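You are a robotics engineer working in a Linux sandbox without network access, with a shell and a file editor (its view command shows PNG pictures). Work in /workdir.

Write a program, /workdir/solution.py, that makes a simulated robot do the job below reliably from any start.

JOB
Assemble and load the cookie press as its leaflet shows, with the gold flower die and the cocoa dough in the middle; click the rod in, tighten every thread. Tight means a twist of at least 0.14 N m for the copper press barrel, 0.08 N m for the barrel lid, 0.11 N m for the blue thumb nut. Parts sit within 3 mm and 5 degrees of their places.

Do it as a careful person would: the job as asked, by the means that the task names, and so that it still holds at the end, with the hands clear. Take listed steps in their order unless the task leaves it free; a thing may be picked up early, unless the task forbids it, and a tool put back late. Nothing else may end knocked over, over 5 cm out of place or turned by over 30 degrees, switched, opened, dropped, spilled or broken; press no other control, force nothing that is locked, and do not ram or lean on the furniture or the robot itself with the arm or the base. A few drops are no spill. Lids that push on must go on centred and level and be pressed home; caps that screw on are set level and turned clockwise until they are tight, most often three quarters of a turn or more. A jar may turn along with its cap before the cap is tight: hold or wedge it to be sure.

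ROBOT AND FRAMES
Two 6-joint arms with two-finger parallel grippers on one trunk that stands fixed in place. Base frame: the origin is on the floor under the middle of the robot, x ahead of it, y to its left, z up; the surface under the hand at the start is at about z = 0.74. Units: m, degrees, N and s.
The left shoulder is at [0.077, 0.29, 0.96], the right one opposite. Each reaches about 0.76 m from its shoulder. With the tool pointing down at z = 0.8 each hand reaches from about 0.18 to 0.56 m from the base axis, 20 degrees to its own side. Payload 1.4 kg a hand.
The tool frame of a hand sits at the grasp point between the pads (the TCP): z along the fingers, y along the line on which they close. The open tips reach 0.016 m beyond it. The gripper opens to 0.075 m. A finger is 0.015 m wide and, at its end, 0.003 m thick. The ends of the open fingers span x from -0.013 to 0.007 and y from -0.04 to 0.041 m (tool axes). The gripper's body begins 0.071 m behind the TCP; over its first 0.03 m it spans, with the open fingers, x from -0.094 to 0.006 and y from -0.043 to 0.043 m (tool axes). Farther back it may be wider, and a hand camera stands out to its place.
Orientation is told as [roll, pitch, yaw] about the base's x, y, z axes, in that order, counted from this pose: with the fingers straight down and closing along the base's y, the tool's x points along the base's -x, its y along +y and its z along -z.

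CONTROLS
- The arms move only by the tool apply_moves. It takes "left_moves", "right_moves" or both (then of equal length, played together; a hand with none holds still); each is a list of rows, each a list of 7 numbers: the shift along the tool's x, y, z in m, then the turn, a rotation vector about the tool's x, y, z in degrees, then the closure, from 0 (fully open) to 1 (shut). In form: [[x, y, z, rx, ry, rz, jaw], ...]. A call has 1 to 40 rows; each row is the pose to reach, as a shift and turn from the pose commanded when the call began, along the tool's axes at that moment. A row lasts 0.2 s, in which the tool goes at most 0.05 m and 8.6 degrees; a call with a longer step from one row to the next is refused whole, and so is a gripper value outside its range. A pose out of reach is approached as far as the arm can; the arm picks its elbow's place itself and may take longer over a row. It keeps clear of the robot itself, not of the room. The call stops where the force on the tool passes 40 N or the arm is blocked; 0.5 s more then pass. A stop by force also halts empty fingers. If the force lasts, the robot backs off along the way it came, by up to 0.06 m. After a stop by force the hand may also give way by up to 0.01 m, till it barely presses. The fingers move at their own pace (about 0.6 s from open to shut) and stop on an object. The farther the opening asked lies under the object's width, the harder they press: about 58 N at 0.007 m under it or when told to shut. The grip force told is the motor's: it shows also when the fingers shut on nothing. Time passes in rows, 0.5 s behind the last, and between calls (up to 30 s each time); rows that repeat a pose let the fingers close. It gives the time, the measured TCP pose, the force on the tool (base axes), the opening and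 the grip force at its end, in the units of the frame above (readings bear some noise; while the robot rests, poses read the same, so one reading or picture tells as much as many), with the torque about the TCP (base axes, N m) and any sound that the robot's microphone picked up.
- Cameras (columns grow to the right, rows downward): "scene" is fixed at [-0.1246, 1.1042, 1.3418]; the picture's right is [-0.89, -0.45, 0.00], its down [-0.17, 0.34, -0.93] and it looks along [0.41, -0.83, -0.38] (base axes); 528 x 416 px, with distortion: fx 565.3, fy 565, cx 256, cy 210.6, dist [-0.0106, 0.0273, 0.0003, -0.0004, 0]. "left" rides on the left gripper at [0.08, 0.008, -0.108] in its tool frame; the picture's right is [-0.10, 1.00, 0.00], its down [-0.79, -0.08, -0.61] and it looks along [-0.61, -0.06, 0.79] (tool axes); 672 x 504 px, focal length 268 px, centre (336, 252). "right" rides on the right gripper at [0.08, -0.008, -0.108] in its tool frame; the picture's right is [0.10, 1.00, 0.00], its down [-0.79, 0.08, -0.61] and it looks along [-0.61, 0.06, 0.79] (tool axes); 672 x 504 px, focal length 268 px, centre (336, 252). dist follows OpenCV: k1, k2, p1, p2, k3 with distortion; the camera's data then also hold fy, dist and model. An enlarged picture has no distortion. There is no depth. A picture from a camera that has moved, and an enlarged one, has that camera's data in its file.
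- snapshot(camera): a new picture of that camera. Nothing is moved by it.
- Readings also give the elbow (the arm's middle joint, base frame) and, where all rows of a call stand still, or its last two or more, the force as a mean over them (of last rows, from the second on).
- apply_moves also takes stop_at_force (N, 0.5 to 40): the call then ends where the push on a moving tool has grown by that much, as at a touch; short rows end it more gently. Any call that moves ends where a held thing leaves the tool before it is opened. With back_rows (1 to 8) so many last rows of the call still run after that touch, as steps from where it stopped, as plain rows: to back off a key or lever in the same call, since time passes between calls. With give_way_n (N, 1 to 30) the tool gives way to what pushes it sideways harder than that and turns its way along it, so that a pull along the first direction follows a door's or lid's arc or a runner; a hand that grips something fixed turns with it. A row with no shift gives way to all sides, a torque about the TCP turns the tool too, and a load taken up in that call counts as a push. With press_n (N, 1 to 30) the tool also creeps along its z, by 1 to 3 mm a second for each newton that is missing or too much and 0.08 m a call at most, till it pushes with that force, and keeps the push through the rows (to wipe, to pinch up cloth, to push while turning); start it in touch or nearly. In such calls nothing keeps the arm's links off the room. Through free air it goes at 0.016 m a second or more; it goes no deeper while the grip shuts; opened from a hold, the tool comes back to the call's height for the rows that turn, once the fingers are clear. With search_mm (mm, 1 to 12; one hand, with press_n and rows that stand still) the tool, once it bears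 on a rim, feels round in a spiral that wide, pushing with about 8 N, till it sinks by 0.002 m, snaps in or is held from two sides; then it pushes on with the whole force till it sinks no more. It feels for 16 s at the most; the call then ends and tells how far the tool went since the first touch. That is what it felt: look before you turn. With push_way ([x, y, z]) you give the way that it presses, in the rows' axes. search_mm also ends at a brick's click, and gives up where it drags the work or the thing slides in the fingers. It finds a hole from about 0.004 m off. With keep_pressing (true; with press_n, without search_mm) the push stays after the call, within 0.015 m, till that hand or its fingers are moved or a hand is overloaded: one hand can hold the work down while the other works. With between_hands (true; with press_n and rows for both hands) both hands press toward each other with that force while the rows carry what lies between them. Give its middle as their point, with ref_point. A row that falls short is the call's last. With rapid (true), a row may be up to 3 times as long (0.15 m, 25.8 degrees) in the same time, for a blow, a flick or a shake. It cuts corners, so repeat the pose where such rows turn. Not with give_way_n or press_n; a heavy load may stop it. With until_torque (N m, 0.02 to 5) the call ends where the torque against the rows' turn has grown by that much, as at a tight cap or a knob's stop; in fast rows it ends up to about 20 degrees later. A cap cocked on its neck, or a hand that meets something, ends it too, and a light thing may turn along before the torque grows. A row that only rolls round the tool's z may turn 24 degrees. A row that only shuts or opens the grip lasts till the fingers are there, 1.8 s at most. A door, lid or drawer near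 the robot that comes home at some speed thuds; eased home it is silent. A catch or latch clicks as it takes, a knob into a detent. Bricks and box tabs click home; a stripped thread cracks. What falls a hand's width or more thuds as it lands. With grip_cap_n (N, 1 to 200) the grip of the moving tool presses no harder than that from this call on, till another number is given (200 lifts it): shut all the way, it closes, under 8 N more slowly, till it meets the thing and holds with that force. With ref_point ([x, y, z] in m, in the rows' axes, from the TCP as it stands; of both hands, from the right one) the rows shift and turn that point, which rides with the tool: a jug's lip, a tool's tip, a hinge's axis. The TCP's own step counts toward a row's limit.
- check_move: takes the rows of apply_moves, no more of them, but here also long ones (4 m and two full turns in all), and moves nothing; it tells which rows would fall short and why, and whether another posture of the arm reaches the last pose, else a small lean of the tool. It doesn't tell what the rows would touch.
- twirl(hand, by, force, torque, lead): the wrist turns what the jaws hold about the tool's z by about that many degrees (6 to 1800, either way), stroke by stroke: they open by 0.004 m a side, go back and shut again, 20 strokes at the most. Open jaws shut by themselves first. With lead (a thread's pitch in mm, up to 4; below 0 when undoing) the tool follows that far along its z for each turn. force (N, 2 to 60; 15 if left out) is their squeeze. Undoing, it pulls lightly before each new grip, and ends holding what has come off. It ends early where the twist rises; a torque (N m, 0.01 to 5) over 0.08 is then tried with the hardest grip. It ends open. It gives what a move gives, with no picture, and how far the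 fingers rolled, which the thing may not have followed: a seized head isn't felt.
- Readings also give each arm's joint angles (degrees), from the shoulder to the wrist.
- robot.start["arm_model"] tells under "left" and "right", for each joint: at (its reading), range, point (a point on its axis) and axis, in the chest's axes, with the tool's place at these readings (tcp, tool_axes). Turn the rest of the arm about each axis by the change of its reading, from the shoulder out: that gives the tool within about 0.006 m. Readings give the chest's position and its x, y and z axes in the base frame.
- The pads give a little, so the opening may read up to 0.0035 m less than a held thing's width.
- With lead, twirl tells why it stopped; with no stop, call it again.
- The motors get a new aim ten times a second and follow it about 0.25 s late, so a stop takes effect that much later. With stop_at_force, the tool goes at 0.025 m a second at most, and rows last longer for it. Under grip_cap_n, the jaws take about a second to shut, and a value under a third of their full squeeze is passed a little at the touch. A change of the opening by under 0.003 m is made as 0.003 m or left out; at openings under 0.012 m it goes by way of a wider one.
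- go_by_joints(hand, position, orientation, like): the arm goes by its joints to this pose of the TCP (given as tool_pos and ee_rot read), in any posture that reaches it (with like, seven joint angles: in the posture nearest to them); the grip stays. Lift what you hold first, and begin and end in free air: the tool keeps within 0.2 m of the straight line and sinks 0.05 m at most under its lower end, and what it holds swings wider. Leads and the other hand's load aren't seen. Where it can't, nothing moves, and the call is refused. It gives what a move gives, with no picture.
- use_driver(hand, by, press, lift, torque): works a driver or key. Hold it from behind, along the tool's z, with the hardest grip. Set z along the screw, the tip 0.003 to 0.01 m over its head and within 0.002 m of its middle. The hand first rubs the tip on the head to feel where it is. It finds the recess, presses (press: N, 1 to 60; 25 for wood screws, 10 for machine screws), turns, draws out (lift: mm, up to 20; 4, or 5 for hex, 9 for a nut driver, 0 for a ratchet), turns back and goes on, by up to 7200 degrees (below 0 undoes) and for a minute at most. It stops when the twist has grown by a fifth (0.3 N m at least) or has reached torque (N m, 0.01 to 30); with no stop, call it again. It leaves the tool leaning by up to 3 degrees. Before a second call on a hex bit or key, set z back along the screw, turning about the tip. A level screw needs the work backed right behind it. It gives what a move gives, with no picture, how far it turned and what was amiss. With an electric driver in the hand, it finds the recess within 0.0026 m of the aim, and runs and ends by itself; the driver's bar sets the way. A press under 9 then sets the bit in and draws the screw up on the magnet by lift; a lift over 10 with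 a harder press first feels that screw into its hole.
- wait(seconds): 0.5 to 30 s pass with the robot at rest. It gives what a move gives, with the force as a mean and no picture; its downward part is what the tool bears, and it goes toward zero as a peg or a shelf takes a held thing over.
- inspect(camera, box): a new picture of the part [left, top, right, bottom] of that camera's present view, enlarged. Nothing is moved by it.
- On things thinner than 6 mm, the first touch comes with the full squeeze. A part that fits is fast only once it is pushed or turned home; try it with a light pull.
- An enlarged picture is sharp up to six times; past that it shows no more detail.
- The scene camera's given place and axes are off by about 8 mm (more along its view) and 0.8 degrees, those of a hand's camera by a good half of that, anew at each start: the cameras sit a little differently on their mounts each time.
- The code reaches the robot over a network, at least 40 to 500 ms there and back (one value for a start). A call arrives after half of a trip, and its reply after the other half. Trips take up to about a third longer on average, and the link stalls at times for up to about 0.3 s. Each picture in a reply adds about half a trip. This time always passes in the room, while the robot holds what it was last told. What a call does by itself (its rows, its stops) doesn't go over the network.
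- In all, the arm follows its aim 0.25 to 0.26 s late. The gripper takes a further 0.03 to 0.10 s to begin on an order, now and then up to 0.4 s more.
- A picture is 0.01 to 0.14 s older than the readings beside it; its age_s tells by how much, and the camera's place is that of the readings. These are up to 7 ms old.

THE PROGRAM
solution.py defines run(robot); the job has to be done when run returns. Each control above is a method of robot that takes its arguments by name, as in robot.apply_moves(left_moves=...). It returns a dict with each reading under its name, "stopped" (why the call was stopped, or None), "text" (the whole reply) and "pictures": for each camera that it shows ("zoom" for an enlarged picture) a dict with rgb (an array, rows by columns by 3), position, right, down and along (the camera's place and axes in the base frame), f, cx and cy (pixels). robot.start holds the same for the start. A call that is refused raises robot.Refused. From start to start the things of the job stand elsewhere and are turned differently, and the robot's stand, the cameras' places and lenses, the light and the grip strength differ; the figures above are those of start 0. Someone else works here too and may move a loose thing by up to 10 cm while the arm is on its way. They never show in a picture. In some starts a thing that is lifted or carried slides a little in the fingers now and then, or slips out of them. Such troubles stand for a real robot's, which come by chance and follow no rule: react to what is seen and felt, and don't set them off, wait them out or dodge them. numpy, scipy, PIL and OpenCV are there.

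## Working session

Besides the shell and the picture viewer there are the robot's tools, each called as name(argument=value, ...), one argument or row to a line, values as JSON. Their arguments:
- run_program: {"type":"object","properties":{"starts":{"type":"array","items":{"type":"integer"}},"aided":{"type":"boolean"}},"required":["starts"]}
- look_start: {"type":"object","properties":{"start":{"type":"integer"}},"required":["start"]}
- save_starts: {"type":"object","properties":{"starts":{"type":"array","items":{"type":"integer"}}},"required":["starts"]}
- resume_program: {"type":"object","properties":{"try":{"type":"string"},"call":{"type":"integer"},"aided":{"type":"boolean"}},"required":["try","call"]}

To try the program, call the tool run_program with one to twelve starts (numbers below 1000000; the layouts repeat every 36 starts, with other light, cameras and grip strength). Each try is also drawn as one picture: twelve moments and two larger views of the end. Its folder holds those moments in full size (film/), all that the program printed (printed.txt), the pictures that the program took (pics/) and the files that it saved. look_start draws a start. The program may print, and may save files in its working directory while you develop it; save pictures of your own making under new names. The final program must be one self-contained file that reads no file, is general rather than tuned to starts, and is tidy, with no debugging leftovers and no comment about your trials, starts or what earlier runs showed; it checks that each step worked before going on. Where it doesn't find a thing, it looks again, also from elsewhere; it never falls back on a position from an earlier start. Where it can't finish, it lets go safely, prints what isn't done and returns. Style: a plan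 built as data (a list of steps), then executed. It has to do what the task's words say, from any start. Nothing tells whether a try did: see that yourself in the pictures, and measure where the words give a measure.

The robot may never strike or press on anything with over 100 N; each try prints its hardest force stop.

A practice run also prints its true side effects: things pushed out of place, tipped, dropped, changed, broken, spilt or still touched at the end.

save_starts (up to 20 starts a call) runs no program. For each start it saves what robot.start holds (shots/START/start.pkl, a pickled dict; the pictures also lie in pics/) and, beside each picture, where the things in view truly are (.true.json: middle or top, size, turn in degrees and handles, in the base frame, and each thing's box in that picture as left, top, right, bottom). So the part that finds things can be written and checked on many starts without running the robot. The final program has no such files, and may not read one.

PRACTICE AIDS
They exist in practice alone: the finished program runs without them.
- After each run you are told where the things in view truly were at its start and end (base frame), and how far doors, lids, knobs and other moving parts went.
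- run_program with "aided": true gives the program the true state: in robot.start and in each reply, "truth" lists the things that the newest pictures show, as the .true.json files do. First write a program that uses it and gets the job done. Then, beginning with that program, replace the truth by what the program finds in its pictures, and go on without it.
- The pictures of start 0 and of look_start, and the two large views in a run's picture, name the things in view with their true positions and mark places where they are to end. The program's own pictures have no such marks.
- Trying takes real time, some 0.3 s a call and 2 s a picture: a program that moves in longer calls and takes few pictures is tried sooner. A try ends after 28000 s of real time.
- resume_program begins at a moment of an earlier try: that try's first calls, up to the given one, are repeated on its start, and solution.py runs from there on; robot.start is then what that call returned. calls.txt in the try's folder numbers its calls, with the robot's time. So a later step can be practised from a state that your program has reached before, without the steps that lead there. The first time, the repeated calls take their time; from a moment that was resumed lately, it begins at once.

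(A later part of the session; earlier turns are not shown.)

```bash
cd /workdir && cat src/geom.py src/edges.py
```

```text
import math

import cv2
import numpy as np
from scipy import ndimage, optimize, spatial
from scipy.spatial.transform import Rotation

UP = np.array([0.0, 0.0, 1.0])
FINGERS_DOWN = np.diag([-1.0, 1.0, -1.0])


def unit(v):
    v = np.asarray(v, float)
    return v / np.linalg.norm(v, axis=-1, keepdims=True)


def rot(vector):
    return cv2.Rodrigues(np.asarray(vector, float))[0]


def rotvec(matrix):
    return Rotation.from_matrix(matrix).as_rotvec()


def pose(position=(0, 0, 0), axes=np.eye(3)):
    T = np.eye(4)
    T[:3, :3], T[:3, 3] = axes, position
    return T


def inv(T):
    return pose(-T[:3, :3].T @ T[:3, 3], T[:3, :3].T)


def apply(T, points):
    return np.asarray(points, float) @ T[:3, :3].T + T[:3, 3]


def shifted(T, shift):
    return pose(T[:3, 3] + shift, T[:3, :3])


def turned(T, vector, about):
    R = rot(vector)
    return pose(about + R @ (T[:3, 3] - about), R @ T[:3, :3])


def swing(a, b):
    """Rotation vector that takes direction a to direction b."""
    c = np.cross(a, b)
    s = np.linalg.norm(c)
    return c / s * math.atan2(s, np.dot(a, b)) if s > 1e-9 else np.zeros(3)


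def between(A, B, share):
    turn = rotvec(A[:3, :3].T @ B[:3, :3])
    return pose(A[:3, 3] + share * (B[:3, 3] - A[:3, 3]), A[:3, :3] @ rot(share * turn))


def gap(A, B):
    """Distance in m and angle in degrees between two poses."""
    return np.linalg.norm(A[:3, 3] - B[:3, 3]), math.degrees(np.linalg.norm(rotvec(A[:3, :3].T @ B[:3, :3])))


def wrap(angle, period=2 * math.pi):
    return (angle + period / 2) % period - period / 2


def heading(degrees):
    return np.array([math.cos(math.radians(degrees)), math.sin(math.radians(degrees)), 0.0])


def hand_axes(yaw, pitch=0.0, roll=0.0):
    """Tool axes, fingers down, then rolled, pitched and yawed (degrees)."""
    return Rotation.from_euler("xyz", [roll, pitch, yaw], degrees=True).as_matrix() @ FINGERS_DOWN


def rpy(axes):
    return Rotation.from_matrix(axes @ FINGERS_DOWN).as_euler("xyz", degrees=True)


def turns_about(axis, angles):
    """Rotation matrices about one axis for an array of angles."""
    K = np.array([[0, -axis[2], axis[1]], [axis[2], 0, -axis[0]], [-axis[1], axis[0], 0]])
    a = np.asarray(angles, float)[..., None, None]
    return np.eye(3) + np.sin(a) * K + (1 - np.cos(a)) * (K @ K)


def angle_about(axis, a, b):
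    """Signed angle from a to b, seen along the axis."""
    along = (a @ axis) * (b @ axis)
    return np.arctan2(np.cross(a, b) @ axis, np.sum(a * b, -1) - along)


class Chain:
    """Kinematics of one arm, in the base frame and in radians."""

    def __init__(self, model, chest):
        used = [0, 1, 3, 4, 5, 6]
        self.q0 = np.radians(model["at"])[used]
        self.low, self.high = np.radians(model["range"])[used].T
        self.points = apply(chest, model["point"])[used]
        self.axes = unit(np.array(model["axis"])[used] @ chest[:3, :3].T)
        u, _, v = np.linalg.svd(np.array(model["tool_axes"]).T)
        self.tool = chest @ pose(model["tcp"], u @ v)
        self.wrist = self.points[4] + self.axes[4] * (self.axes[4] @ (self.points[5] - self.points[4]))

    def links(self, q):
        """The displacement of each link from where the model gives it: [..., 6, 4, 4]."""
        q = np.asarray(q, float)
        out, T = [], np.eye(4)
        for j in range(6):
            step = np.zeros(q.shape[:-1] + (4, 4))
            step[..., :3, :3] = turns_about(self.axes[j], q[..., j] - self.q0[j])
            step[..., :3, 3] = self.points[j] - step[..., :3, :3] @ self.points[j]
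            step[..., 3, 3] = 1
            T = T @ step
            out.append(T)
        return np.stack(out, -3)

    def forward(self, q):
        return self.links(q)[..., 5, :, :] @ self.tool

    def solve(self, T):
        """Elbow-up joint angles for tool poses, and the room (rad) left to the nearest limit."""
        D = np.asarray(T) @ inv(self.tool)
        a, p = self.axes, self.points
        wrist = D[..., :3, :3] @ self.wrist + D[..., :3, 3]
        d1 = angle_about(a[0], self.wrist - p[0], wrist - p[0])
        back = turns_about(a[0], -d1)
        R = back @ D[..., :3, :3]
        wrist = (back @ (wrist - p[0])[..., None])[..., 0] + p[0]
        roll_axis = R @ a[5]
        side = np.cross(a[4], a[5]) @ a[1]
        d5 = (np.arcsin(np.clip(roll_axis @ a[1], -1, 1)) - math.asin(a[5] @ a[1])) * np.sign(side)
        R5 = turns_about(a[4], d5)
        pitch = angle_about(a[1], R5 @ a[5], roll_axis)
        Rp = turns_about(a[1], pitch)
        d6 = angle_about(a[5], a[4], np.swapaxes(Rp @ R5, -1, -2) @ R @ a[4])
        reach = wrist - Rp @ (self.wrist - p[3]) - p[1]
        flat = np.eye(3) - np.outer(a[1], a[1])
        upper, fore = flat @ (p[2] - p[1]), flat @ (p[3] - p[2])
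        lu, lf = np.linalg.norm(upper), np.linalg.norm(fore)
        cosine = (np.sum((reach @ flat) ** 2, -1) - lu ** 2 - lf ** 2) / (2 * lu * lf)
        bend = angle_about(a[1], upper, fore)
        d3 = np.sign(bend) * np.arccos(np.clip(cosine, -1, 1)) - bend
        d2 = angle_about(a[1], upper + turns_about(a[1], d3) @ fore, reach)
        q = self.q0 + np.stack([d1, d2, d3, pitch - d2 - d3, d5, d6], -1)
        middle = (self.low + self.high) / 2
        q = middle + wrap(q - middle)
        room = np.minimum(q - self.low, self.high - q).min(-1)
        return q, np.where(np.abs(cosine) > 1, 1 - np.abs(cosine), room)


class Picture:
    """One picture with its pinhole data. Points are given in the camera's frame."""

    def __init__(self, data):
        self.rgb = np.asarray(data["rgb"])[..., :3]
        self.f, self.centre = data["f"], np.array([data["cx"], data["cy"]]) - 0.5
        self.size = np.array(self.rgb.shape[1::-1])
        self.zoom = self.f / 267.6
        self.smooth = cv2.GaussianBlur(self.rgb.astype(np.float32), (0, 0), 0.8)
        self.blocked = np.zeros(self.rgb.shape[:2], bool)
        gx, gy = (cv2.Sobel(self.smooth, cv2.CV_32F, dx, 1 - dx) / 8 for dx in (1, 0))
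        xx, yy, xy = (np.einsum("ijk,ijk->ij", a, b) for a, b in ((gx, gx), (gy, gy), (gx, gy)))
        self.grain = max(math.sqrt(np.median(xx + yy)), 0.9)
        self.edge_ways = np.dstack([xx - yy, 2 * xy]) / (xx + yy + (3 * self.grain + 1.5) ** 2)[..., None]

    def project(self, points):
        return self.f * points[..., :2] / np.maximum(points[..., 2:], 1e-3) + self.centre

    def rays(self, pixels):
        flat = (np.asarray(pixels, float) - self.centre) / self.f
        return np.concatenate([flat, np.ones(flat.shape[:-1] + (1,))], -1)

    def shows(self, pixels, margin=3):
        inside = np.all((pixels >= margin) & (pixels < self.size - margin - 1), -1)
        at = np.clip(np.rint(pixels), 0, self.size - 1).astype(int)
        return inside & ~self.blocked[at[..., 1], at[..., 0]]

    def sample(self, image, pixels):
        pixels = pixels.astype(np.float32)
        return cv2.remap(image, pixels[..., 0], pixels[..., 1], cv2.INTER_LINEAR, borderMode=cv2.BORDER_REPLICATE)

    def contrast(self, pixels, normals, reach):
        """Strength of the colour change along each normal, in half-pixel steps out to +-reach."""
        steps = np.arange(-2 * reach - 2, 2 * reach + 3) / 2
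        colour = self.sample(self.smooth, pixels[:, None] + steps[None, :, None] * normals[:, None])
        return steps[2:-2], np.linalg.norm(colour[:, 4:] - colour[:, :-4], axis=-1) / 2


class Turned:
    """A solid of revolution about z. The section runs anticlockwise in (r, z), in mm.

    rings and walls name the corners and the sides of the section that show as edges; soft rings show in outline only."""

    def __init__(self, section, rings, walls, soft=()):
        self.section = np.array(section, float) / 1000
        self.rings, self.walls, self.soft = list(rings) + list(soft), walls, soft
        self.radius, self.height = self.section.max(0)
        hull = spatial.ConvexHull(np.vstack([self.section, self.section * [-1, 1]]))
        self.faces = hull.equations[hull.equations[:, 0] > -1e-9]
        self.corners = np.array([(r * math.cos(a), r * math.sin(a), z) for r, z in hull.points[hull.vertices] if r > 0
                                 for a in np.arange(10) * math.pi / 5])

    def distance(self, points):
        flat = np.stack([np.hypot(points[..., 0], points[..., 1]), points[..., 2]], -1)
        return (flat @ self.faces[:, :2].T + self.faces[:, 2]).max(-1)

    def outline(self, eye, spacing):
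        points, tangents, groups = [], [], []
        for i in self.rings:
            r, z = self.section[i]
            count = max(16, int(2 * math.pi * r / spacing))
            a = np.arange(count) * 2 * math.pi / count
            if i in self.soft:
                out = eye[0] * np.cos(a) + eye[1] * np.sin(a) - r
                facing = [dz * out - dr * (eye[2] - z) for dr, dz in np.diff(self.section[i - 1:i + 2], axis=0)]
                a = a[facing[0] * facing[1] < 0]
            points.append(np.stack([r * np.cos(a), r * np.sin(a), np.full(len(a), z)], 1))
            tangents.append(np.stack([-np.sin(a), np.cos(a), np.zeros(len(a))], 1))
            groups.append(np.full(len(a), i))
        for i in self.walls:
            (r0, z0), (r1, z1) = self.section[i], self.section[i + 1]
            cosine = (r0 + (r1 - r0) / (z1 - z0) * (eye[2] - z0)) / max(np.hypot(eye[0], eye[1]), 1e-6)
            if abs(cosine) < 1:
                count = max(2, int(math.hypot(r1 - r0, z1 - z0) / spacing))
                for a in math.atan2(eye[1], eye[0]) + np.array([1, -1]) * math.acos(cosine):
                    p0, p1 = (np.array([r * math.cos(a), r * math.sin(a), z]) for r, z in ((r0, z0), (r1, z1)))
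                    points.append(p0 + (np.arange(count)[:, None] + 0.5) / count * (p1 - p0))
                    tangents.append(np.tile(unit(p1 - p0), (count, 1)))
                    groups.append(np.full(count, 100 + i))
        return np.concatenate(points), np.concatenate(tangents), np.concatenate(groups)

    def hides(self, points, eye):
        """Which points the solid hides from the eye."""
        way = unit(eye - points)
        far = np.linalg.norm(eye - points, axis=1)
        a0 = np.sum(way[:, :2] ** 2, 1)
        b0 = np.sum(way[:, :2] * points[:, :2], 1)
        c0 = np.sum(points[:, :2] ** 2, 1)
        hidden = np.zeros(len(points), bool)
        with np.errstate(all="ignore"):
            for (r0, z0), (r1, z1) in zip(self.section, np.roll(self.section, -1, 0)):
                if abs(z1 - z0) < 1e-6:
                    t = (z0 - points[:, 2]) / way[:, 2]
                    r = np.sqrt(a0 * t * t + 2 * b0 * t + c0)
                    hidden |= (t > 6e-4) & (t < far) & (r > min(r0, r1)) & (r < max(r0, r1))
                    continue
                slope = (r1 - r0) / (z1 - z0)
                r, dr = r0 + slope * (points[:, 2] - z0), slope * way[:, 2]
                a, b, c = a0 - dr * dr, b0 - r * dr, c0 - r * r
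                root = np.sqrt(b * b - a * c)
                for t in ((-b - root) / a, (-b + root) / a):
                    z = points[:, 2] + t * way[:, 2]
                    hidden |= (t > 6e-4) & (t < far) & (z > min(z0, z1)) & (z < max(z0, z1))
        return hidden


class Block:
    """The convex hull of some corners, with the straight lines on it that show as edges, in mm."""

    def __init__(self, corners, lines=()):
        self.corners = np.array(corners, float) / 1000
        self.faces = np.unique(spatial.ConvexHull(self.corners).equations.round(9), axis=0)
        self.lines = np.array(lines, float).reshape(-1, 2, 3) / 1000
        self.radius = np.linalg.norm(self.corners[:, :2], axis=1).max()
        self.height = self.corners[:, 2].max()

    def distance(self, points):
        return (points @ self.faces[:, :3].T + self.faces[:, 3]).max(-1)

    def outline(self, eye, spacing):
        points, tangents = [np.zeros((0, 3))], [np.zeros((0, 3))]
        for a, b in self.lines:
            count = max(1, int(np.linalg.norm(b - a) / spacing))
            points.append(a + (np.arange(count)[:, None] + 0.5) / count * (b - a))
            tangents.append(np.tile(unit(b - a), (count, 1)))
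        points = np.concatenate(points)
        return points, np.concatenate(tangents), np.zeros(len(points), int)

    def hides(self, points, eye):
        with np.errstate(all="ignore"):
            rate = unit(eye - points) @ self.faces[:, :3].T
            t = -(points @ self.faces[:, :3].T + self.faces[:, 3]) / rate
        enter = np.where(rate < 0, t, 0).max(1)
        leave = np.where(rate > 0, t, np.inf).min(1)
        return (leave > np.maximum(enter, 0) + 6e-4) & (enter < np.linalg.norm(eye - points, axis=1))


def prism(plan, bottom, top, marks=(), uprights=False, floor=True):
    """An upright block over a convex plan; marks are further outlines on its top."""
    loops = [np.c_[loop, np.full(len(loop), z)] for loop, z in [(plan, bottom), (plan, top)] + [(m, top) for m in marks]]
    lines = [pair for loop in loops[0 if floor else 1:] for pair in zip(loop, np.roll(loop, -1, 0))]
    return Block(np.vstack(loops[:2]), lines + (list(zip(loops[0], loops[1])) if uprights else []))


def visible_edges(picture, solids, covers=(), spacing=5.0):
    """Edge points of (shape, pose) pairs that the picture shows: (owner, point, tangent, group)."""
    found = []
    for k, (shape, T) in enumerate(solids):
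        points, tangents, groups = shape.outline(inv(T)[:3, 3], spacing * max(T[2, 3], 0.03) / picture.f)
        seen = apply(T, points)
        keep = np.flatnonzero(picture.shows(picture.project(seen)) & (seen[:, 2] > 0.02))
        for other, place in list(solids) + list(covers):
            back = inv(place)
            keep = keep[~other.hides(apply(back, seen[keep]), back[:3, 3])]
        found.append((np.full(len(keep), k), points[keep], tangents[keep], groups[keep]))
    return [np.concatenate(column) for column in zip(*found)]


def edge_pixels(picture, poses, owner, points, tangents):
    """Where edge points fall in the picture, and their normals there."""
    T = np.asarray(poses)[owner]
    seen = np.einsum("nij,nj->ni", T[:, :3, :3], points) + T[:, :3, 3]
    pixels = picture.project(seen)
    along = picture.project(seen + 1e-4 * np.einsum("nij,nj->ni", T[:, :3, :3], tangents)) - pixels
    return pixels, unit(np.stack([along[:, 1], -along[:, 0] + 1e-12], 1))


def nearest_edges(picture, pixels, normals, reach):
    """Offset of the likeliest edge along each normal, and how sure it is (0 to 1)."""
    steps, strength = picture.contrast(pixels, normals, reach + 1)
    left, middle, right = strength[:, :-2], strength[:, 1:-1], strength[:, 2:]
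    peak = (middle >= left) & (middle > right)
    merit = np.where(peak, middle / (middle + 12) * np.exp(-0.5 * (steps[1:-1] / (0.7 * reach)) ** 2), 0)
    best = merit.argmax(1)
    rows = np.arange(len(best))
    l, m, r = left[rows, best], middle[rows, best], right[rows, best]
    offset = steps[1:-1][best] + 0.25 * (l - r) / np.minimum(l - 2 * m + r, -1e-6)
    sure = np.clip((m - 1.6 * picture.grain) / (2 * picture.grain + 3), 0, 1) * (merit[rows, best] > 0)
    offset = np.where(sure > 0, offset, 0)
    return offset, sure * picture.shows(pixels + offset[:, None] * normals)


class Fit:
    """A pose found in a picture. support is the share of the expected edges that are there."""

    def __init__(self, T, support, seen, doubt):
        self.T, self.support, self.seen, self.doubt = T, support, seen, doubt
        self.merit = support - 0.006 * doubt


def likely_shifts(picture, solids, covers, frame, spread, count):
    """Shifts (in the frame's axes) at which the outline of the solids matches the picture best."""
    poses = [T for _, T in solids]
    owner, points, tangents, _ = visible_edges(picture, solids, covers, 3.0)
    if len(owner) < 12:
        return []
    few = np.linspace(0, len(owner) - 1, min(len(owner), 140)).astype(int)
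    owner, points, tangents = owner[few], points[few], tangents[few]
    pixels, normals = edge_pixels(picture, poses, owner, points, tangents)
    ways = np.stack([normals[:, 0] ** 2 - normals[:, 1] ** 2, 2 * normals[:, 0] * normals[:, 1]], 1)
    seen = np.einsum("nij,nj->ni", np.array(poses)[owner, :3, :3], points) + np.array(poses)[owner, :3, 3]
    motion = np.stack([picture.project(seen + 1e-4 * axis * s) - pixels for axis, s in zip(frame[:3, :3].T, spread)], -1) / 1e-4
    rates, axes = np.linalg.eigh(np.einsum("nik,nil->kl", motion, motion) / len(motion))
    rates = np.sqrt(np.maximum(rates, 1e-9))
    step = max(1.5, 3 * rates.max() / 16)
    grid = [np.linspace(-3, 3, 2 * n + 1) if n else np.zeros(1) for n in np.rint(3 * rates / step).astype(int)]
    tries = np.stack(np.meshgrid(*grid, indexing="ij"), -1).reshape(-1, 3)
    tries = tries[np.sum(tries ** 2, 1) <= 9.5]
    shifts = tries @ axes.T * spread
    field = cv2.GaussianBlur(picture.edge_ways, (0, 0), 0.55 * step) * max(1.0, step / 3)
    at = picture.project(seen + (shifts @ frame[:3, :3].T)[:, None])
    score = np.einsum("tnk,nk->t", picture.sample(field, at), ways) / len(ways) - 0.005 * np.sum(tries ** 2, 1)
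    best = []
    while len(best) < count and score.max() > -1:
        k = score.argmax()
        best.append((shifts[k], step))
        score[np.linalg.norm((tries - tries[k]) * rates, axis=1) < 2.5 * step] = -2
    return best


def locate(picture, body, guess, frame, spread, covers=(), count=3):
    """Fit a rigid body, a list of (shape, pose), to the picture's edges.

    guess is its likely pose; spread gives how far it may be off along and about the axes of frame."""
    spread = np.asarray(spread, float)

    def placed(x):
        T = frame @ pose(x[:3], rot(x[3:])) @ inv(frame) @ guess
        return T, [(shape, T @ at) for shape, at in body]

    fits = []
    for shift, step in likely_shifts(picture, placed(np.zeros(6))[1], covers, frame, spread[:3], count):
        x = np.r_[shift, np.zeros(3)]
        reaches = [int(r) for r in np.rint(np.geomspace(max(2 * step, 2 + picture.zoom), 2, 7))] + [2, 2]
        for k, reach in enumerate(reaches):
            T, solids = placed(x)
            poses = [at for _, at in solids]
            if k in (0, 4):
                owner, points, tangents, _ = visible_edges(picture, solids, covers, 3.0)
            if len(owner) < 12:
                break
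            pixels, normals = edge_pixels(picture, poses, owner, points, tangents)
            offset, sure = nearest_edges(picture, pixels, normals, reach)
            weight = sure / (1 + (offset / (0.3 * reach)) ** 2)
            seen = np.einsum("nij,nj->ni", np.array(poses)[owner, :3, :3], points) + np.array(poses)[owner, :3, 3]
            pull = np.c_[normals, -np.sum(normals * seen[:, :2], 1) / seen[:, 2]] * picture.f / seen[:, 2:]
            J = np.hstack([pull @ frame[:3, :3], np.cross(seen - apply(frame, x[:3]), pull) @ frame[:3, :3]])
            noise = (0.2 * reach) ** 2 + (6e-5 * picture.f / seen[:, 2].mean()) ** 2
            weight = weight / noise * min(0.5, 60 / len(weight))
            H = J.T @ (weight[:, None] * J) + np.diag(spread ** -2)
            x = x + np.linalg.solve(H, J.T @ (weight * offset) - x / spread ** 2)
        else:
            near = 0.7 + 0.15 * picture.zoom
            support = np.mean(sure * np.exp(-0.5 * (offset / near) ** 2))
            fits.append(Fit(placed(x)[0], support, 3.0 * len(owner) * seen[:, 2].mean() / picture.f, np.sum((x / spread) ** 2)))
    return max(fits, key=lambda fit: fit.merit, default=None)
```

```bash
cd /workdir && cat src/shapes.py src/parts.py src/arm.py
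```

```text
def rounded(length, width, radius):
    a = np.radians([0, 30, 60, 90])
    corner = np.array([length, width]) / 2 - radius + radius * np.stack([np.cos(a), np.sin(a)], 1)
    half = np.vstack([corner, corner[::-1] * [-1, 1]])
    return np.vstack([half, -half])


def rectangle(length, width):
    return np.array([(1, 1), (-1, 1), (-1, -1), (1, -1)]) * [length / 2, width / 2]


FOOT = Turned([(39, 0), (40, 0), (40, 3), (28.5, 15.6), (28.5, 32), (27.5, 33), (25.7, 33), (24.5, 31.5), (24.5, 17),
               (20, 17), (20, 13), (25, 13)], [1, 2, 5, 6, 9, 10], [2, 3])
DIE = Turned([(0, 0), (22.5, 0), (23.5, 1), (23.5, 6.8), (20.3, 6.8), (20.3, 1.9), (0, 1.9)], [2, 3, 4, 5], [2])
BARREL = Turned([(22, 0), (23.2, 0), (23.7, 0.9), (23.7, 9), (24, 9.2), (24, 97.5), (26.5, 100), (24, 101), (24, 111.3),
                 (23.3, 112), (22, 112)], [0, 2, 6, 7, 9, 10], [4, 7])
DOUGH = Turned([(0, 0), (18, 0), (19.5, 1.6), (19.5, 25.2), (18.3, 28.6), (10, 29.7), (0, 30)], [], [2], soft=[1, 2, 3, 4])
PISTON = Turned([(0, 0), (19.5, 0), (20.5, 1.4), (20.5, 10), (19.5, 11), (9, 11), (9, 26), (6.35, 26), (5.3, 25), (5.3, 11),
                 (0, 11)], [2, 3, 4, 6, 7, 8], [2, 5])
SHAFT = Turned([(0, 0), (5, 0), (5, 71.9), (0, 71.9)], [1, 2], [1])
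SQUARE = prism(rectangle(7.07, 7.07), 72, 82, uprights=True, floor=False)
STUD = Turned([(0, 82.1), (2.85, 82.1), (2.85, 84.5), (2.85, 92.5), (2, 94), (0, 94)], [4], [2, 3])
LID = Turned([(25, 0), (28.2, 0), (28.2, 14), (26.9, 15.4), (10, 15.4), (10, 22.4), (6.5, 22.4), (5.6, 21.4), (5.6, 12),
              (25, 12)], [1, 3, 4, 5, 6, 7], [1, 4])
HANDLE = prism(rounded(88, 20, 8), 0, 12, [rectangle(9, 9)])
NUT = Turned([(0, 0), (12.7, 0), (12.7, 12.6), (11, 15.4), (6, 16.7), (0, 17)], [1, 2, 3], [1])
PLATE = Turned([(0, 0), (62, 0), (83, 8), (83, 11), (76, 11), (60, 3.7), (0, 3.7)], [3, 4], [])
ROD_HOLDER = prism(rectangle(56, 56), 0, 32, uprights=True)
DIE_HOLDER = prism(rectangle(60, 236), 0, 12, uprights=True)
SHELF = prism(rectangle(300, 920), 820, 895)


class Part:
    """How a part is taken: its width there, the height of the fingertips on it, the grip force, and its seat in the press."""

    def __init__(self, shapes, width, tip, force, seat, mouth, lean=40):
        self.shapes, self.force, self.lean = shapes, force, lean
        self.width, self.tip, self.seat, self.mouth = (value / 1000 for value in (width, tip, seat, mouth))
        self.opening = min(self.width + 0.016, 0.075)


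PARTS = {
    "foot": Part([FOOT], 57, 19, 25, 0, 0),
    "die": Part([DIE], 47, 2.5, 20, 17, 33, lean=20),
    "barrel": Part([BARREL], 48, 103.5, FULL_GRIP, 23.8, 33),
    "honey": Part([DOUGH], 39, 16, None, 19, 136),
    "cocoa": Part([DOUGH], 39, 16, None, 49, 136),
    "piston": Part([PISTON], 18, 15, 25, 109, 136, lean=20),
    "rod": Part([SHAFT, SQUARE, STUD], 10, 45, FULL_GRIP, 120, 135),
    "lid": Part([LID], 56.4, 6, 30, 124, 214),
    "handle": Part([HANDLE], 20, 2.5, 30, 192, 214),
    "nut": Part([NUT], 25.4, 5, 25, 204, 214),
}
STANDS = {"plate": [PLATE], "rod holder": [ROD_HOLDER], "die holder": [DIE_HOLDER], "other die": [DIE]}


TABLE = 0.74
FINGER = np.array([(6.5, 0, 15.7), (-4.6, 0, 15.8), (-16.9, 0, 2.2), (-34.6, 0, -24.9), (6.45, 2.5, 15.25), (7.6, 6.6, -13.2),
                   (9.3, 20, -49.7), (6.1, 1.7, 15.8), (7, 0, -50), (-50, 0, -50), (-4.6, 2.5, 15.3), (-45, 18, -50)])
FINGER_BALLS = np.array([(5, 1.5, 14.5, 1.5), (-3, 1.5, 14.5, 1.5), (4.5, 2, 7, 2.5), (-9, 2, 7, 2), (4, 2.5, -2, 3),
                         (-17, 2, -2, 2.5), (4, 3.5, -15, 4), (-12, 3.5, -15, 4), (-27, 3, -15, 4), (1, 7, -32, 7),
                         (-22, 7, -32, 7), (-44, 5, -32, 6), (-3, 11, -52, 11), (-35, 11, -52, 11), (-62, 8, -48, 9),
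                         (-92, 8, -58, 9)]) / 1000
HAND_BALLS = np.array([(x, y, -86, 15) for x in (-9, -44, -79) for y in (-28, 0, 28)]
                      + [(-44, 0, -122, 32), (-44, 0, -160, 34), (15, 0, -118, 14), (50, 0, -122, 14),
                         (88, 0, -121, 26)]) / 1000
FRICTION = np.radians([0.2, 0.8, 0.5, 0.2, 0.22, 0.22])
SCATTER = np.radians([0.06, 0.17, 0.3, 0.13, 0.05, 0.1])
STIFFNESS = np.array([80, 80, 80, 9, 9, 9])
FULL_GRIP = 200


class Trouble(Exception):
    """A step did not go as it should."""


class Lines(Block):
    """Edges that hide nothing."""

    def hides(self, points, eye):
        return np.zeros(len(points), bool)


class Arm:
    """One arm with its camera. Joint angles q and poses are true ones: the readings plus the offsets found."""

    def __init__(self, robot, side):
        start = robot.start
        self.robot, self.side = robot, side
        self.sign = 1 if side == "left" else -1
        self.chain = Chain(start["arm_model"][side], pose(start["chest position"], np.array(start["chest axes"]).T))
        self.base = self.chain.points[0] * [1, 1, 0]
        self.offsets = np.zeros(6)
        self.note(start)
        along, right = unit([-0.6095, -0.06 * self.sign, 0.7905]), unit([-0.098 * self.sign, 0.9952, 0])
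        self.mount = self.told_mount = camera_pose({"position": [0.0798, 0.008 * self.sign, -0.1077], "right": right,
                                                    "down": np.cross(along, right), "along": along})
        self.aim, self.adrift = self.reading, False
        self.friction, self.sag, self.way = FRICTION.copy(), np.zeros(6), np.zeros(6)
        self.doubt = np.array([np.diag([0.004, 0.25 * friction]) ** 2 for friction in FRICTION])
        self.jaw, self.held = 0.0, None
        self.fingers = [Block(FINGER * [1, s, 1]) for s in (-1, 1)]

    def note(self, reply):
        told = {key[len(self.side) + 1:]: value for key, value in reply.items() if key.startswith(self.side + "_")}
        self.reading = self.chain.solve(pose(told["tool_pos"], hand_axes(*told["ee_rot"][::-1])))[0]
        self.width, self.squeeze = told["width"], told["grasp_force"]
        self.force, self.torque = np.array(told.get("mean force", told["ft_force"])), np.array(told["torque"])
        self.stopped, self.text = reply["stopped"], reply["text"]

    @property
    def q(self):
        return self.reading + self.offsets

    @property
    def tool(self):
        return self.chain.forward(self.q)

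    def finger_solids(self):
        tool = self.tool
        return [(finger, tool @ pose([0, s * self.width / 2, 0])) for finger, s in zip(self.fingers, (-1, 1))]

    def balls(self, q, width=None):
        """Centres [..., n, 3] and radii of balls that cover the hand, wrist and arm."""
        links = self.chain.links(q)
        tool = links[..., 5, :, :] @ self.chain.tool
        half = np.array([0, (self.width if width is None else width) / 2, 0, 0])
        hand = np.vstack([FINGER_BALLS + half, (FINGER_BALLS + half) * [1, -1, 1, 1], HAND_BALLS])
        centres = [np.einsum("...ij,nj->...ni", tool[..., :3, :3], hand[:, :3]) + tool[..., None, :3, 3]]
        p = self.chain.points
        on_links = [(1, p[1:2] + np.outer([0.5, 0.75, 1], p[2] - p[1])), (2, p[2:3] + np.outer([0.25, 0.5, 0.75, 1], p[3] - p[2])),
                    (3, np.array([p[4] + 0.02 * unit(p[4] - self.chain.wrist)]))]
        for link, points in on_links:
            T = links[..., link, :, :]
            centres.append(np.einsum("...ij,nj->...ni", T[..., :3, :3], points) + T[..., None, :3, 3])
        return np.concatenate(centres, -2), np.r_[hand[:, 3], np.full(8, 0.042)]

    def send(self, aims, **options):
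        """Play commanded joint angles as rows."""
        for first in range(0, len(aims), 40):
            part = aims[first:first + 40]
            steps = inv(self.chain.forward(self.aim)) @ self.chain.forward(part)
            rows = np.c_[steps[:, :3, 3], np.degrees(rotvec(steps[:, :3, :3])), np.full(len(part), self.jaw)]
            self.note(self.robot.apply_moves(**{self.side + "_moves": rows.tolist()}, **options))
            self.aim = part[-1]
            if self.stopped or "press_n" in options or "give_way_n" in options:
                self.lose_aim()
                break

    def lose_aim(self):
        self.aim, self.adrift, self.way = self.reading + self.sag, True, np.zeros(6)
        self.doubt[:, 0, 0] += 1e-4

    def regain_aim(self):
        if self.adrift:
            T = self.chain.forward(self.reading)
            self.note(self.robot.go_by_joints(hand=self.side, position=T[:3, 3].tolist(), orientation=rpy(T[:3, :3]).tolist()))
            self.aim, self.adrift, self.sag, self.way = self.chain.solve(T)[0], False, np.zeros(6), np.zeros(6)

    def follow(self, path, speed, steady=False, learn=True, **options):
        """Move along joint angles at a speed in m a row, leading each joint by its friction."""
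        path = np.vstack([self.q, path])
        tools = self.chain.forward(path)
        shift = np.linalg.norm(np.diff(tools[:, :3, 3], axis=0), axis=1)
        turn = np.linalg.norm(rotvec(np.swapaxes(tools[:-1, :3, :3], 1, 2) @ tools[1:, :3, :3]), axis=1)
        turn = np.maximum(turn, np.abs(np.diff(path, axis=0)).max(1))
        rows = np.r_[0, np.cumsum(np.maximum(shift / speed, turn / min(0.1, 5 * speed)) + 1e-9)]
        count = int(rows[-1] * (1 if steady else 1.5)) + (1 if steady else 2)
        share = np.arange(count + 1) / count
        share = share if steady else share ** 2 * (3 - 2 * share)
        goals = np.stack([np.interp(share * rows[-1], rows, joint) for joint in path.T], 1)
        aims, mark, way = [], goals[0], np.zeros(6)
        for goal in goals[1:]:
            moves = np.abs(goal - mark) > 5e-4
            way, mark = np.where(moves, np.sign(goal - mark), way), np.where(moves, goal, mark)
            aims.append(goal - self.offsets + self.sag + self.friction * way)
        before, self.way = self.reading, way
        self.send(np.array(aims), **options)
        self.doubt[:, 0, 0] += 1e-4 * shift.sum() + 1e-7
        if learn and not self.stopped and not options:
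            surprise = np.clip(self.aim - self.reading - self.sag - self.friction * way, -0.02, 0.02)
            stuck = np.abs(self.reading - before) < 5e-4
            surprise = np.where(stuck, np.abs(goals[-1] - goals[0]).clip(0, 0.003) * way, surprise)
            self.learn(surprise, np.abs(mark - goals[0]) > 5e-4, 0.002 + 0.06 * speed)

    def learn(self, surprise, moved, noise):
        """A Kalman step for each joint's sag and friction, from how far it ended off its expected place."""
        effect = np.stack([moved, self.way * moved], 1)
        spread = np.einsum("jab,jb->ja", self.doubt, effect)
        gain = spread / (np.sum(spread * effect, 1) + noise ** 2)[:, None]
        self.doubt -= gain[:, :, None] * spread[:, None]
        self.sag = self.sag + gain[:, 0] * surprise
        self.friction = np.clip(self.friction + gain[:, 1] * surprise, 0.3 * FRICTION, 2.5 * FRICTION)

    def line(self, goal, start=None):
        """Joint angles along the straight way to a pose."""
        start = self.tool if start is None else start
        shift, turn = gap(start, goal)
        count = int(max(shift / 0.004, turn / 2)) + 1
        path, room = self.chain.solve(np.array([between(start, goal, (k + 1) / count) for k in range(count)]))
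        if room[-1] < -0.02:
            raise Trouble(f"the {self.side} arm cannot reach there")
        return path

    def slide(self, goal, within=None, point=(0, 0, 0), speed=0.008):
        """Go straight to a pose; with within, correct until a point of the tool is that near."""
        if gap(self.tool, goal)[0] > 0.004 or gap(self.tool, goal)[1] > 1.5:
            self.follow(self.line(goal), speed)
            self.expect_free()
        for attempt in range(8 if within else 0):
            if np.linalg.norm(self.miss(goal, point)) < within * (1 + attempt / 6):
                break
            self.nudge(goal, point)

    def miss(self, goal, point, q=None):
        """How far a point of the tool is from where it should be, with the tool's turn counted as a length."""
        tool = self.chain.forward(self.q if q is None else q)
        return np.r_[apply(goal, point) - apply(tool, point), 0.04 * rotvec(goal[:3, :3] @ tool[:3, :3].T)]

    def nudge(self, goal, point):
        """Correct a small miss with the joints that do it with the least scatter."""
        miss = self.miss(goal, point)
        J = np.array([(miss - self.miss(goal, point, self.q + 1e-4 * joint)) / 1e-4 for joint in np.eye(6)]).T
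        choices = []
        for used in np.array(list(np.ndindex((2,) * 6))[1:]):
            step = np.linalg.lstsq(J * used, miss, rcond=1e-6)[0] * used
            choices.append((np.sum((J @ step - miss) ** 2) + np.sum((J * SCATTER * used) ** 2), step))
        self.follow([self.q + min(choices, key=lambda choice: choice[0])[1]], 0.01, steady=True)
        self.expect_free()

    def bearing(self, q, point, force):
        """How far each joint has to be aimed beyond its place for a point of the tool to push down with a force."""
        heights = apply(np.eye(4), [apply(T, point) for T in self.chain.forward(np.vstack([q, q + 1e-4 * np.eye(6)]))])[:, 2]
        return -force * (heights[1:] - heights[0]) / 1e-4 / STIFFNESS

    def expect_free(self):
        if self.stopped:
            raise Trouble(f"the {self.side} arm was stopped: {self.stopped}")

    def relax(self):
        """Aim each joint at where it is, so that it rests in the middle of its friction."""
        if self.way.any():
            self.way = np.zeros(6)
            self.send(np.array([self.reading + self.sag]))

    def set_jaw(self, opening, force=None):
        """Open to a width, or shut (opening 0) with a force."""
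        self.relax()
        self.jaw = float(np.clip(1 - opening / 0.0751, 0, 1))
        self.doubt[:, 0, 0] += 1e-5
        self.send(np.array([self.aim] * 2), **({} if force is None else {"grip_cap_n": force}))

    def pinch(self, width):
        """Hold something brittle with a few newtons, closing on it a millimetre farther at each try.

        The jaws go by whole millimetres, and squeeze hard if they end short of what was asked: so ask a little less."""
        aim = width + 0.0001
        for _ in range(3):
            self.set_jaw(width + 0.006, FULL_GRIP)
            aim = self.width - math.floor((self.width - aim + 0.001) * 1000) / 1000
            self.jaw = 1 - (aim + 0.00035) / 0.0751
            self.send(np.array([self.aim]))
            if self.squeeze > 0.9:
                return
            aim -= 0.0005

    def picture(self, points=None):
        """A new picture, enlarged round the points if any are given; T is the camera's pose."""
        box = None
        if points is not None:
            seen = apply(inv(self.tool @ self.mount), points)
            pixels = 267.6 * seen[:, :2] / np.maximum(seen[:, 2:], 0.02) + [336, 252]
            low, high = np.clip(pixels.min(0), 0, [672, 504]), np.clip(pixels.max(0), 0, [672, 504])
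            size = np.array([4, 3]) * int(np.clip(np.max((high - low) / [4, 3]) + 1, 28, 168))
            corner = np.clip((low + high - size) / 2, 0, [672, 504] - size).astype(int)
            box = [*corner.tolist(), *(corner + size).tolist()] if size[0] < 600 else None
        if box:
            data = self.robot.inspect(camera=self.side, box=box)["pictures"]["zoom"]
        else:
            data = self.robot.snapshot(camera=self.side)["pictures"][self.side]
        return self.adopt(data)

    def adopt(self, data):
        self.reading = self.chain.solve(camera_pose(data) @ inv(self.told_mount))[0]
        picture = Picture(data)
        picture.arm, picture.reading, picture.T = self, self.reading, self.tool @ self.mount
        picture.fingers = [(shape, inv(picture.T) @ T) for shape, T in self.finger_solids()]
        return picture

    def find_mount(self, picture):
        """Place the camera on the hand by the edges of the open fingers."""
        body = []
        for s in (-1, 1):
            v = FINGER * [1, s, 1] + [0, s * self.width * 500, 0]
            lines = [(0.9 * v[a] + 0.1 * v[b], 0.1 * v[a] + 0.9 * v[b]) for a, b in ((0, 1), (1, 2), (2, 3), (4, 5), (5, 6))]
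            body.append((Lines(v, lines + [(v[7] - [0, 0.4, 0], v[7] + [0, 0.4, 0])]), np.eye(4)))
        guess = inv(self.told_mount)
        fit = locate(picture, body, guess, pose(axes=guess[:3, :3]), [0.005] * 3 + [0.008] * 3)
        if fit is None or fit.support < 0.5:
            return False
        self.mount = inv(fit.T)
        return True


def camera_pose(data):
    u, _, v = np.linalg.svd(np.array([data["right"], data["down"], data["along"]]).T)
    return pose(data["position"], u @ v)
```

```bash
cd /workdir && cat src/world.py src/hands.py
```

```text
class Thing:
    """Something on the table: a list of (shape, pose) pairs and the pose T of the whole."""

    def __init__(self, name, shapes, T=None):
        self.name, self.T = name, T
        self.body = [(shape, np.eye(4)) for shape in shapes]
        self.grip = None

    def solids(self, T=None):
        T = self.T if T is None else T
        return [(shape, T @ at) for shape, at in self.body]

    def corners(self, T=None):
        return np.vstack([apply(at, shape.corners) for shape, at in self.solids(T)])

    def middle(self, T=None):
        corners = self.corners(T)
        return (corners.min(0) + corners.max(0)) / 2

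    def distance(self, points):
        return np.min([shape.distance(apply(inv(at), points)) for shape, at in self.solids()], 0)


class World:
    """What the robot knows of the table, and moves that keep clear of it."""

    def __init__(self, robot):
        self.robot = robot
        self.left, self.right = self.arms = [Arm(robot, "left"), Arm(robot, "right")]
        self.things = []
        self.shelf = Thing("shelf", [SHELF], np.eye(4))

    def other(self, arm):
        return self.right if arm is self.left else self.left

    def standing(self):
        return [thing for thing in self.things if thing.T is not None and thing.grip is None]

    def clearance(self, arm, q, width=None, load=None, ignore=(), both=True):
        """Least distance of the arm, and of a load (thing, grip), from everything else, for each posture in q."""
        centres, radii = arm.balls(q, width)
        room = np.minimum((centres[..., 2] - radii - TABLE + 0.006).min(-1),
                          (self.shelf.distance(centres[..., :-8, :]) - radii[:-8]).min(-1))
        load = load or (arm.held and (arm.held, arm.held.grip))
        if load:
            tool = arm.chain.forward(q)
            corners = load[0].corners(load[1])
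            corners = np.einsum("...ij,nj->...ni", tool[..., :3, :3], corners) + tool[..., None, :3, 3]
            room = np.minimum(room, corners[..., 2].min(-1) - TABLE + 0.02)
            centres, radii = np.concatenate([centres, corners], -2), np.r_[radii, np.zeros(corners.shape[-2])]
        for thing in self.standing():
            if thing not in ignore and not (load and thing is load[0]):
                corners = thing.corners()
                near = np.all((centres > corners.min(0) - 0.08) & (centres < corners.max(0) + 0.08), -1)
                distance = np.full(near.shape, 0.08)
                distance[near] = thing.distance(centres[near])
                room = np.minimum(room, (distance - radii).min(-1))
        if both:
            theirs, sizes = self.other(arm).balls(self.other(arm).q)
            large = radii > 0.003
            apart = np.linalg.norm(centres[..., large, None, :] - theirs[sizes > 0.003], axis=-1)
            room = np.minimum(room, (apart - radii[large, None] - sizes[sizes > 0.003]).min((-1, -2)) - 0.005)
        return room

    def travel(self, arm, goal, speed=0.035):
        """Go to a pose by the joints, rising over whatever is in the way."""
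        end, room = arm.chain.solve(goal)
        if room < -0.02:
            raise Trouble(f"the {arm.side} arm cannot reach there")
        ends = self.clearance(arm, np.array([arm.q, end]))
        lifts = np.radians([(0, 0, 0, 0, 0, 0), (0, -8, 0, 4, 0, 0), (0, -8, -8, 12, 0, 0), (0, -18, 0, 6, 0, 0),
                            (0, -18, -14, 20, 0, 0), (0, -30, 0, 5, 0, 0), (0, -30, -20, 20, 0, 0), (0, -45, -10, 10, 0, 0)])
        low, high = arm.chain.low + 0.03, arm.chain.high - 0.03
        best = None
        for a, b in sorted(np.ndindex(len(lifts), len(lifts)), key=lambda ab: (max(ab), sum(ab))):
            via = [arm.q, np.clip(arm.q + lifts[a], low, high), np.clip(end + lifts[b], low, high), end]
            path = np.vstack([np.linspace(p, n, int(np.abs(n - p).max() / 0.035) + 2)[1:] for p, n in zip(via, via[1:])])
            at = arm.chain.forward(path)[:, :3, 3]
            gone = np.cumsum(np.linalg.norm(np.diff(at, axis=0, prepend=[arm.tool[:3, 3]]), axis=1))
            wanted = np.minimum(np.minimum(ends[0] + 0.15 * gone, ends[1] + 0.15 * (gone[-1] - gone)) - 0.002, 0.022)
            lack = (wanted - self.clearance(arm, path)).max()
            if best is None or lack < best[0]:
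                best = lack, path
            if lack <= 0:
                break
        if best[0] > 0.012:
            raise Trouble(f"the {arm.side} arm has no free way")
        if arm.adrift and ends[0] > 0.012:
            arm.regain_aim()
        arm.follow(best[1], speed)
        arm.expect_free()
        if arm.adrift and ends[1] > 0.012:
            arm.regain_aim()
            arm.follow([end], speed)

    def park(self, arm):
        goal = pose(arm.base + 0.25 * heading(25 * arm.sign) + 0.98 * UP, hand_axes(25 * arm.sign))
        if gap(arm.tool, goal)[0] > 0.03:
            self.travel(arm, goal)

    def covers(self, picture, thing):
        """Solids that may hide a part of the thing, in the camera's frame."""
        back = inv(picture.T)
        pixels = picture.project(apply(back, thing.corners(self.pose_of(thing))))
        found = list(picture.fingers)
        for other in self.things:
            if other is not thing and other.T is not None:
                for shape, T in other.solids(back @ self.pose_of(other)):
                    theirs = picture.project(apply(T, shape.corners))
                    if np.all(theirs.max(0) > pixels.min(0) - 8) and np.all(theirs.min(0) < pixels.max(0) + 8):
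                        found.append((shape, T))
        other = self.other(picture.arm)
        return found + [(shape, back @ T) for shape, T in other.finger_solids() + self.shelf.solids()]

    def pose_of(self, thing):
        for arm in self.arms:
            if arm.held is thing:
                thing.T = arm.tool @ thing.grip
        return thing.T

    def find(self, picture, thing, spread, axes=np.eye(3), guess=None, count=3):
        """Fit a thing near where it should be; spread is along and about the axes. The fit's T is in the base frame."""
        guess = self.pose_of(thing) if guess is None else guess
        back = inv(picture.T)
        fit = locate(picture, thing.body, back @ guess, back @ pose(thing.middle(guess), axes), spread,
                     self.covers(picture, thing), count)
        if fit:
            fit.T = picture.T @ fit.T
        return fit

    def calibrate(self, sightings):
        """Joint offsets and the things' places from sightings: (picture, thing, its middle in the camera's frame)."""
        things = list({id(thing): thing for _, thing, _ in sightings}.values())
        which = np.array([things.index(thing) for _, thing, _ in sightings])
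        side = np.array([self.arms.index(picture.arm) for picture, _, _ in sightings])
        readings = np.array([picture.reading for picture, _, _ in sightings])
        seen = np.array([point for _, _, point in sightings])
        middles = np.array([thing.middle() for thing in things])
        sizes = np.array([np.ptp(thing.corners(), axis=0).max() for thing in things])[which]
        far = np.linalg.norm(seen, axis=1)
        mounts = [arm.mount for arm in self.arms]

        def errors(x):
            places = middles + np.c_[x[18:].reshape(-1, 2), np.zeros(len(things))]
            miss = np.zeros(seen.shape)
            for k, arm in enumerate(self.arms):
                T = arm.chain.forward(readings[side == k] + x[9 * k:9 * k + 6]) @ pose(axes=rot(x[9 * k + 6:9 * k + 9])) @ mounts[k]
                miss[side == k] = np.einsum("nji,nj->ni", T[:, :3, :3], places[which[side == k]] - T[:, :3, 3]) - seen[side == k]
            deep = np.sum(miss * seen, 1) / far
            across = (miss - deep[:, None] * seen / far[:, None]) / (0.0005 + 0.002 * far[:, None])
            return np.r_[across.ravel(), deep / (0.001 + 0.0015 * far ** 2 / sizes)], x[:18] / np.tile([0.035] * 6 + [0.004] * 3, 2)

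        x = np.r_[self.left.offsets, np.zeros(3), self.right.offsets, np.zeros(3), np.zeros(2 * len(things))]
        for scale in (20, 5, 2, 1.5):
            weights = 1 / np.sqrt(1 + (errors(x)[0] / scale) ** 2)
            x = optimize.least_squares(lambda x: np.concatenate([e * w for e, w in zip(errors(x), (weights, 1))]), x,
                                       x_scale=0.01, max_nfev=8).x
        for k, arm in enumerate(self.arms):
            arm.offsets, arm.mount = x[9 * k:9 * k + 6], pose(axes=rot(x[9 * k + 6:9 * k + 9])) @ mounts[k]
        for thing, shift in zip(things, x[18:].reshape(-1, 2)):
            thing.T = shifted(thing.T, [*shift, 0])
        for picture, _, _ in sightings:
            picture.T = picture.arm.chain.forward(picture.reading + picture.arm.offsets) @ picture.arm.mount
        return np.median(np.abs(errors(x)[0]))


SURVEY = np.array([(1.0, 23, 80, 78, 90, 0), (0.7, 40, 63, 76, 100, -55), (-0.3, 46, 58, 76, 90, 55), (0.2, 45, 54, 72, 82, 0),
                   (-0.8, 29, 74, 76, 90, -18), (-0.9, 45, 60, 80, 75, -95), (0.6, 34, 76, 80, 105, 93),
                   (-0.1, 20, 88, 84, 90, 0)])
ON_TABLE = np.array([0.004, 0.004, 0.0012, 0.004, 0.004, 0.004])
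IN_HAND = np.array([0.002, 0.0006, 0.002, 0.012, 0.03, 0.01])
SLIPPED = np.array([0.008, 0.002, 0.008, 0.03, 0.15, 0.03])


def survey_postures(arm):
    middle, spread = (20, 35) if arm.sign > 0 else (42, 22)
    return np.radians(np.c_[middle + spread * SURVEY[:, 0], SURVEY[:, 1:]])


def upright_grasps(thing, part, yaws, leans):
    """Tool poses, in an upright part's frame, with the lowest corner of the fingers at the part's tip height."""
    grasps = []
    for lean in leans:
        for yaw in yaws:
            axes = hand_axes(yaw, -lean)
            pad = np.array([0.001 + 0.003 * math.sin(math.radians(lean)), 0, 0.012])
            lowest = (FINGER[:4] @ axes[2]).min() / 1000
            grasps.append(pose([*-(axes @ pad)[:2], part.tip - lowest], axes))
    return np.array(grasps)


def spun(T, degrees):
    """The pose turned about the upright through its origin by each of the angles."""
    return np.array([turned(T, UP * math.radians(angle), T[:3, 3]) for angle in degrees])


class Hands:
    """Taking, carrying and setting down."""

    def __init__(self, world):
        self.world = world

    def awkwardness(self, arm, tools, rise, width, load=None, ignore=()):
        """A cost for each tool pose, and for the pose that much above it; infinite where either is out of the question."""
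        both = np.stack([tools, tools + pose(rise * UP) - np.eye(4)])
        q, room = arm.chain.solve(both)
        cost = np.full(len(tools), np.inf)
        fit = np.flatnonzero(room.min(0) > 0.035)
        if len(fit):
            clear = self.world.clearance(arm, q[:, fit], width, load, ignore, both=False).min(0)
            lean = np.degrees(np.arccos(-tools[fit, 2, 2].clip(-1, 1)))
            camera = apply(inv(self.world.shelf.T), (both[1, fit] @ arm.mount)[:, :3, 3])
            cost[fit] = np.where(clear > 0.002, (lean / 20) ** 2 + 0.02 / (clear + 0.002) + 0.15 / room.min(0)[fit]
                                 + 0.3 * q[0, fit, 5] ** 2 + 0.7 * (q[0, fit, 4] - math.pi / 2) ** 2
                                 + 100 * np.maximum(0.18 - camera[:, 0], 0), np.inf)
        return cost

    def spot(self, arm, thing, spread=ON_TABLE):
        picture = arm.picture(self.frame(thing, 2.5 * spread[0]))
        fit = self.world.find(picture, thing, spread)
        if fit is None or fit.support < 0.3:
            raise Trouble(f"the {thing.name} is not where it was")
        thing.T = fit.T

    def frame(self, thing, margin):
        corners = thing.corners(self.world.pose_of(thing))
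        return corners + margin * unit(corners - corners.mean(0))

    def take(self, arm, thing, grasp, rise, force=None):
        part = PARTS[thing.name]
        arm.jaw = 1 - part.opening / 0.0751
        self.world.travel(arm, shifted(thing.T @ grasp, rise * UP))
        self.spot(arm, thing)
        arm.slide(thing.T @ grasp, within=0.0008, point=(0, 0, 0.012))
        if part.force:
            arm.set_jaw(0, force or part.force)
        else:
            arm.pinch(part.width)
        grip = inv(arm.tool) @ thing.T
        middle = apply(grip, apply(grasp, [0, 0, 0.012]))
        thing.grip, arm.held = shifted(grip, [0, -middle[1], 0]), thing
        if abs(arm.width + 0.0015 - part.width) > 0.004:
            raise Trouble(f"the fingers did not close on the {thing.name}")

    def feel(self, arm, picture):
        """Measure how the held part lies in the fingers."""
        thing = arm.held
        fit = self.world.find(picture, thing, IN_HAND, arm.tool[:3, :3])
        if fit is None or fit.support < 0.5:
            fits = [fit, self.world.find(picture, thing, SLIPPED, arm.tool[:3, :3], count=8)]
            fit = max(filter(None, fits), key=lambda fit: fit.support, default=None)
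        if fit is None or fit.support < 0.3:
            raise Trouble(f"the {thing.name} is not in the fingers")
        thing.grip = inv(arm.tool) @ fit.T

    def let_go(self, arm, rise, gap=0.012):
        thing = arm.held
        self.world.pose_of(thing)
        arm.set_jaw(PARTS[thing.name].width + gap)
        arm.held = thing.grip = None
        arm.slide(shifted(arm.tool, rise * UP), speed=0.012)

    def lower(self, arm, depth, push=0.004, step=0.006):
        """Go down by up to depth, in steps, until the hand lags by push. Gives the way left."""
        top = arm.tool
        for gone in np.linspace(0, depth, int(depth / step) + 2)[1:]:
            arm.follow(arm.line(shifted(top, -gone * UP)), 0.003, learn=False)
            if arm.stopped or apply(arm.tool, [0, 0, 0])[2] - (top[2, 3] - gone) > push:
                break
        return arm.tool[2, 3] - (top[2, 3] - depth)

    def centre(self, arm, press, height, within=0.0006):
        """Bring the held part, upright, over the press's axis with its bottom at a height, by looking at both."""
        thing = arm.held
        for _ in range(7):
            picture = arm.picture(np.vstack([self.frame(thing, 0.004), self.frame(press, 0.006)]))
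            self.feel(arm, picture)
            fit = self.world.find(picture, press, ON_TABLE * [0.6, 0.6, 1, 1, 1, 1])
            if fit is None or fit.support < 0.3:
                raise Trouble("the press is not where it was")
            press.T = fit.T
            now = self.world.pose_of(thing)
            goal = pose(apply(press.T, [0, 0, height]), rot(swing(now[:3, 2], UP)) @ now[:3, :3])
            miss = goal[:3, 3] - now[:3, 3]
            if np.linalg.norm(miss * [1, 1, 0.3]) < within and gap(goal, now)[1] < 1.0:
                return
            arm.slide(goal @ inv(thing.grip), within=within, point=thing.grip[:3, 3])
        raise Trouble(f"the {thing.name} could not be centred")


def lying_grasps(slants):
    """Tool poses across a lying barrel, whose x points down; a slant leans the fingers toward its plain end."""
    pad = spatial.ConvexHull(FINGER[:, [0, 2]] / 1000).equations
    collar = np.array([(x, 0, 0.099) for x in np.linspace(-0.011, 0.011, 5)])
    grasps = []
    for slant in np.radians(slants):
        along = np.array([math.cos(slant), 0, -math.sin(slant)])
        for across in np.array([(0, -1, 0), (0, 1, 0)]):
            for height in (0.072, 0.064, 0.056, 0.048):
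                grasp = pose([0, 0, height] - 0.001 * along, np.array([np.cross(across, along), across, along]).T)
                beside = (apply(inv(grasp), collar)[:, [0, 2]] @ pad[:, :2].T + pad[:, 2]).max(1).min()
                if beside > 0.004 and apply(inv(grasp), BARREL.corners)[:, 2].min() > -0.06:
                    grasps.append(grasp)
                    break
    return np.array(grasps)
```

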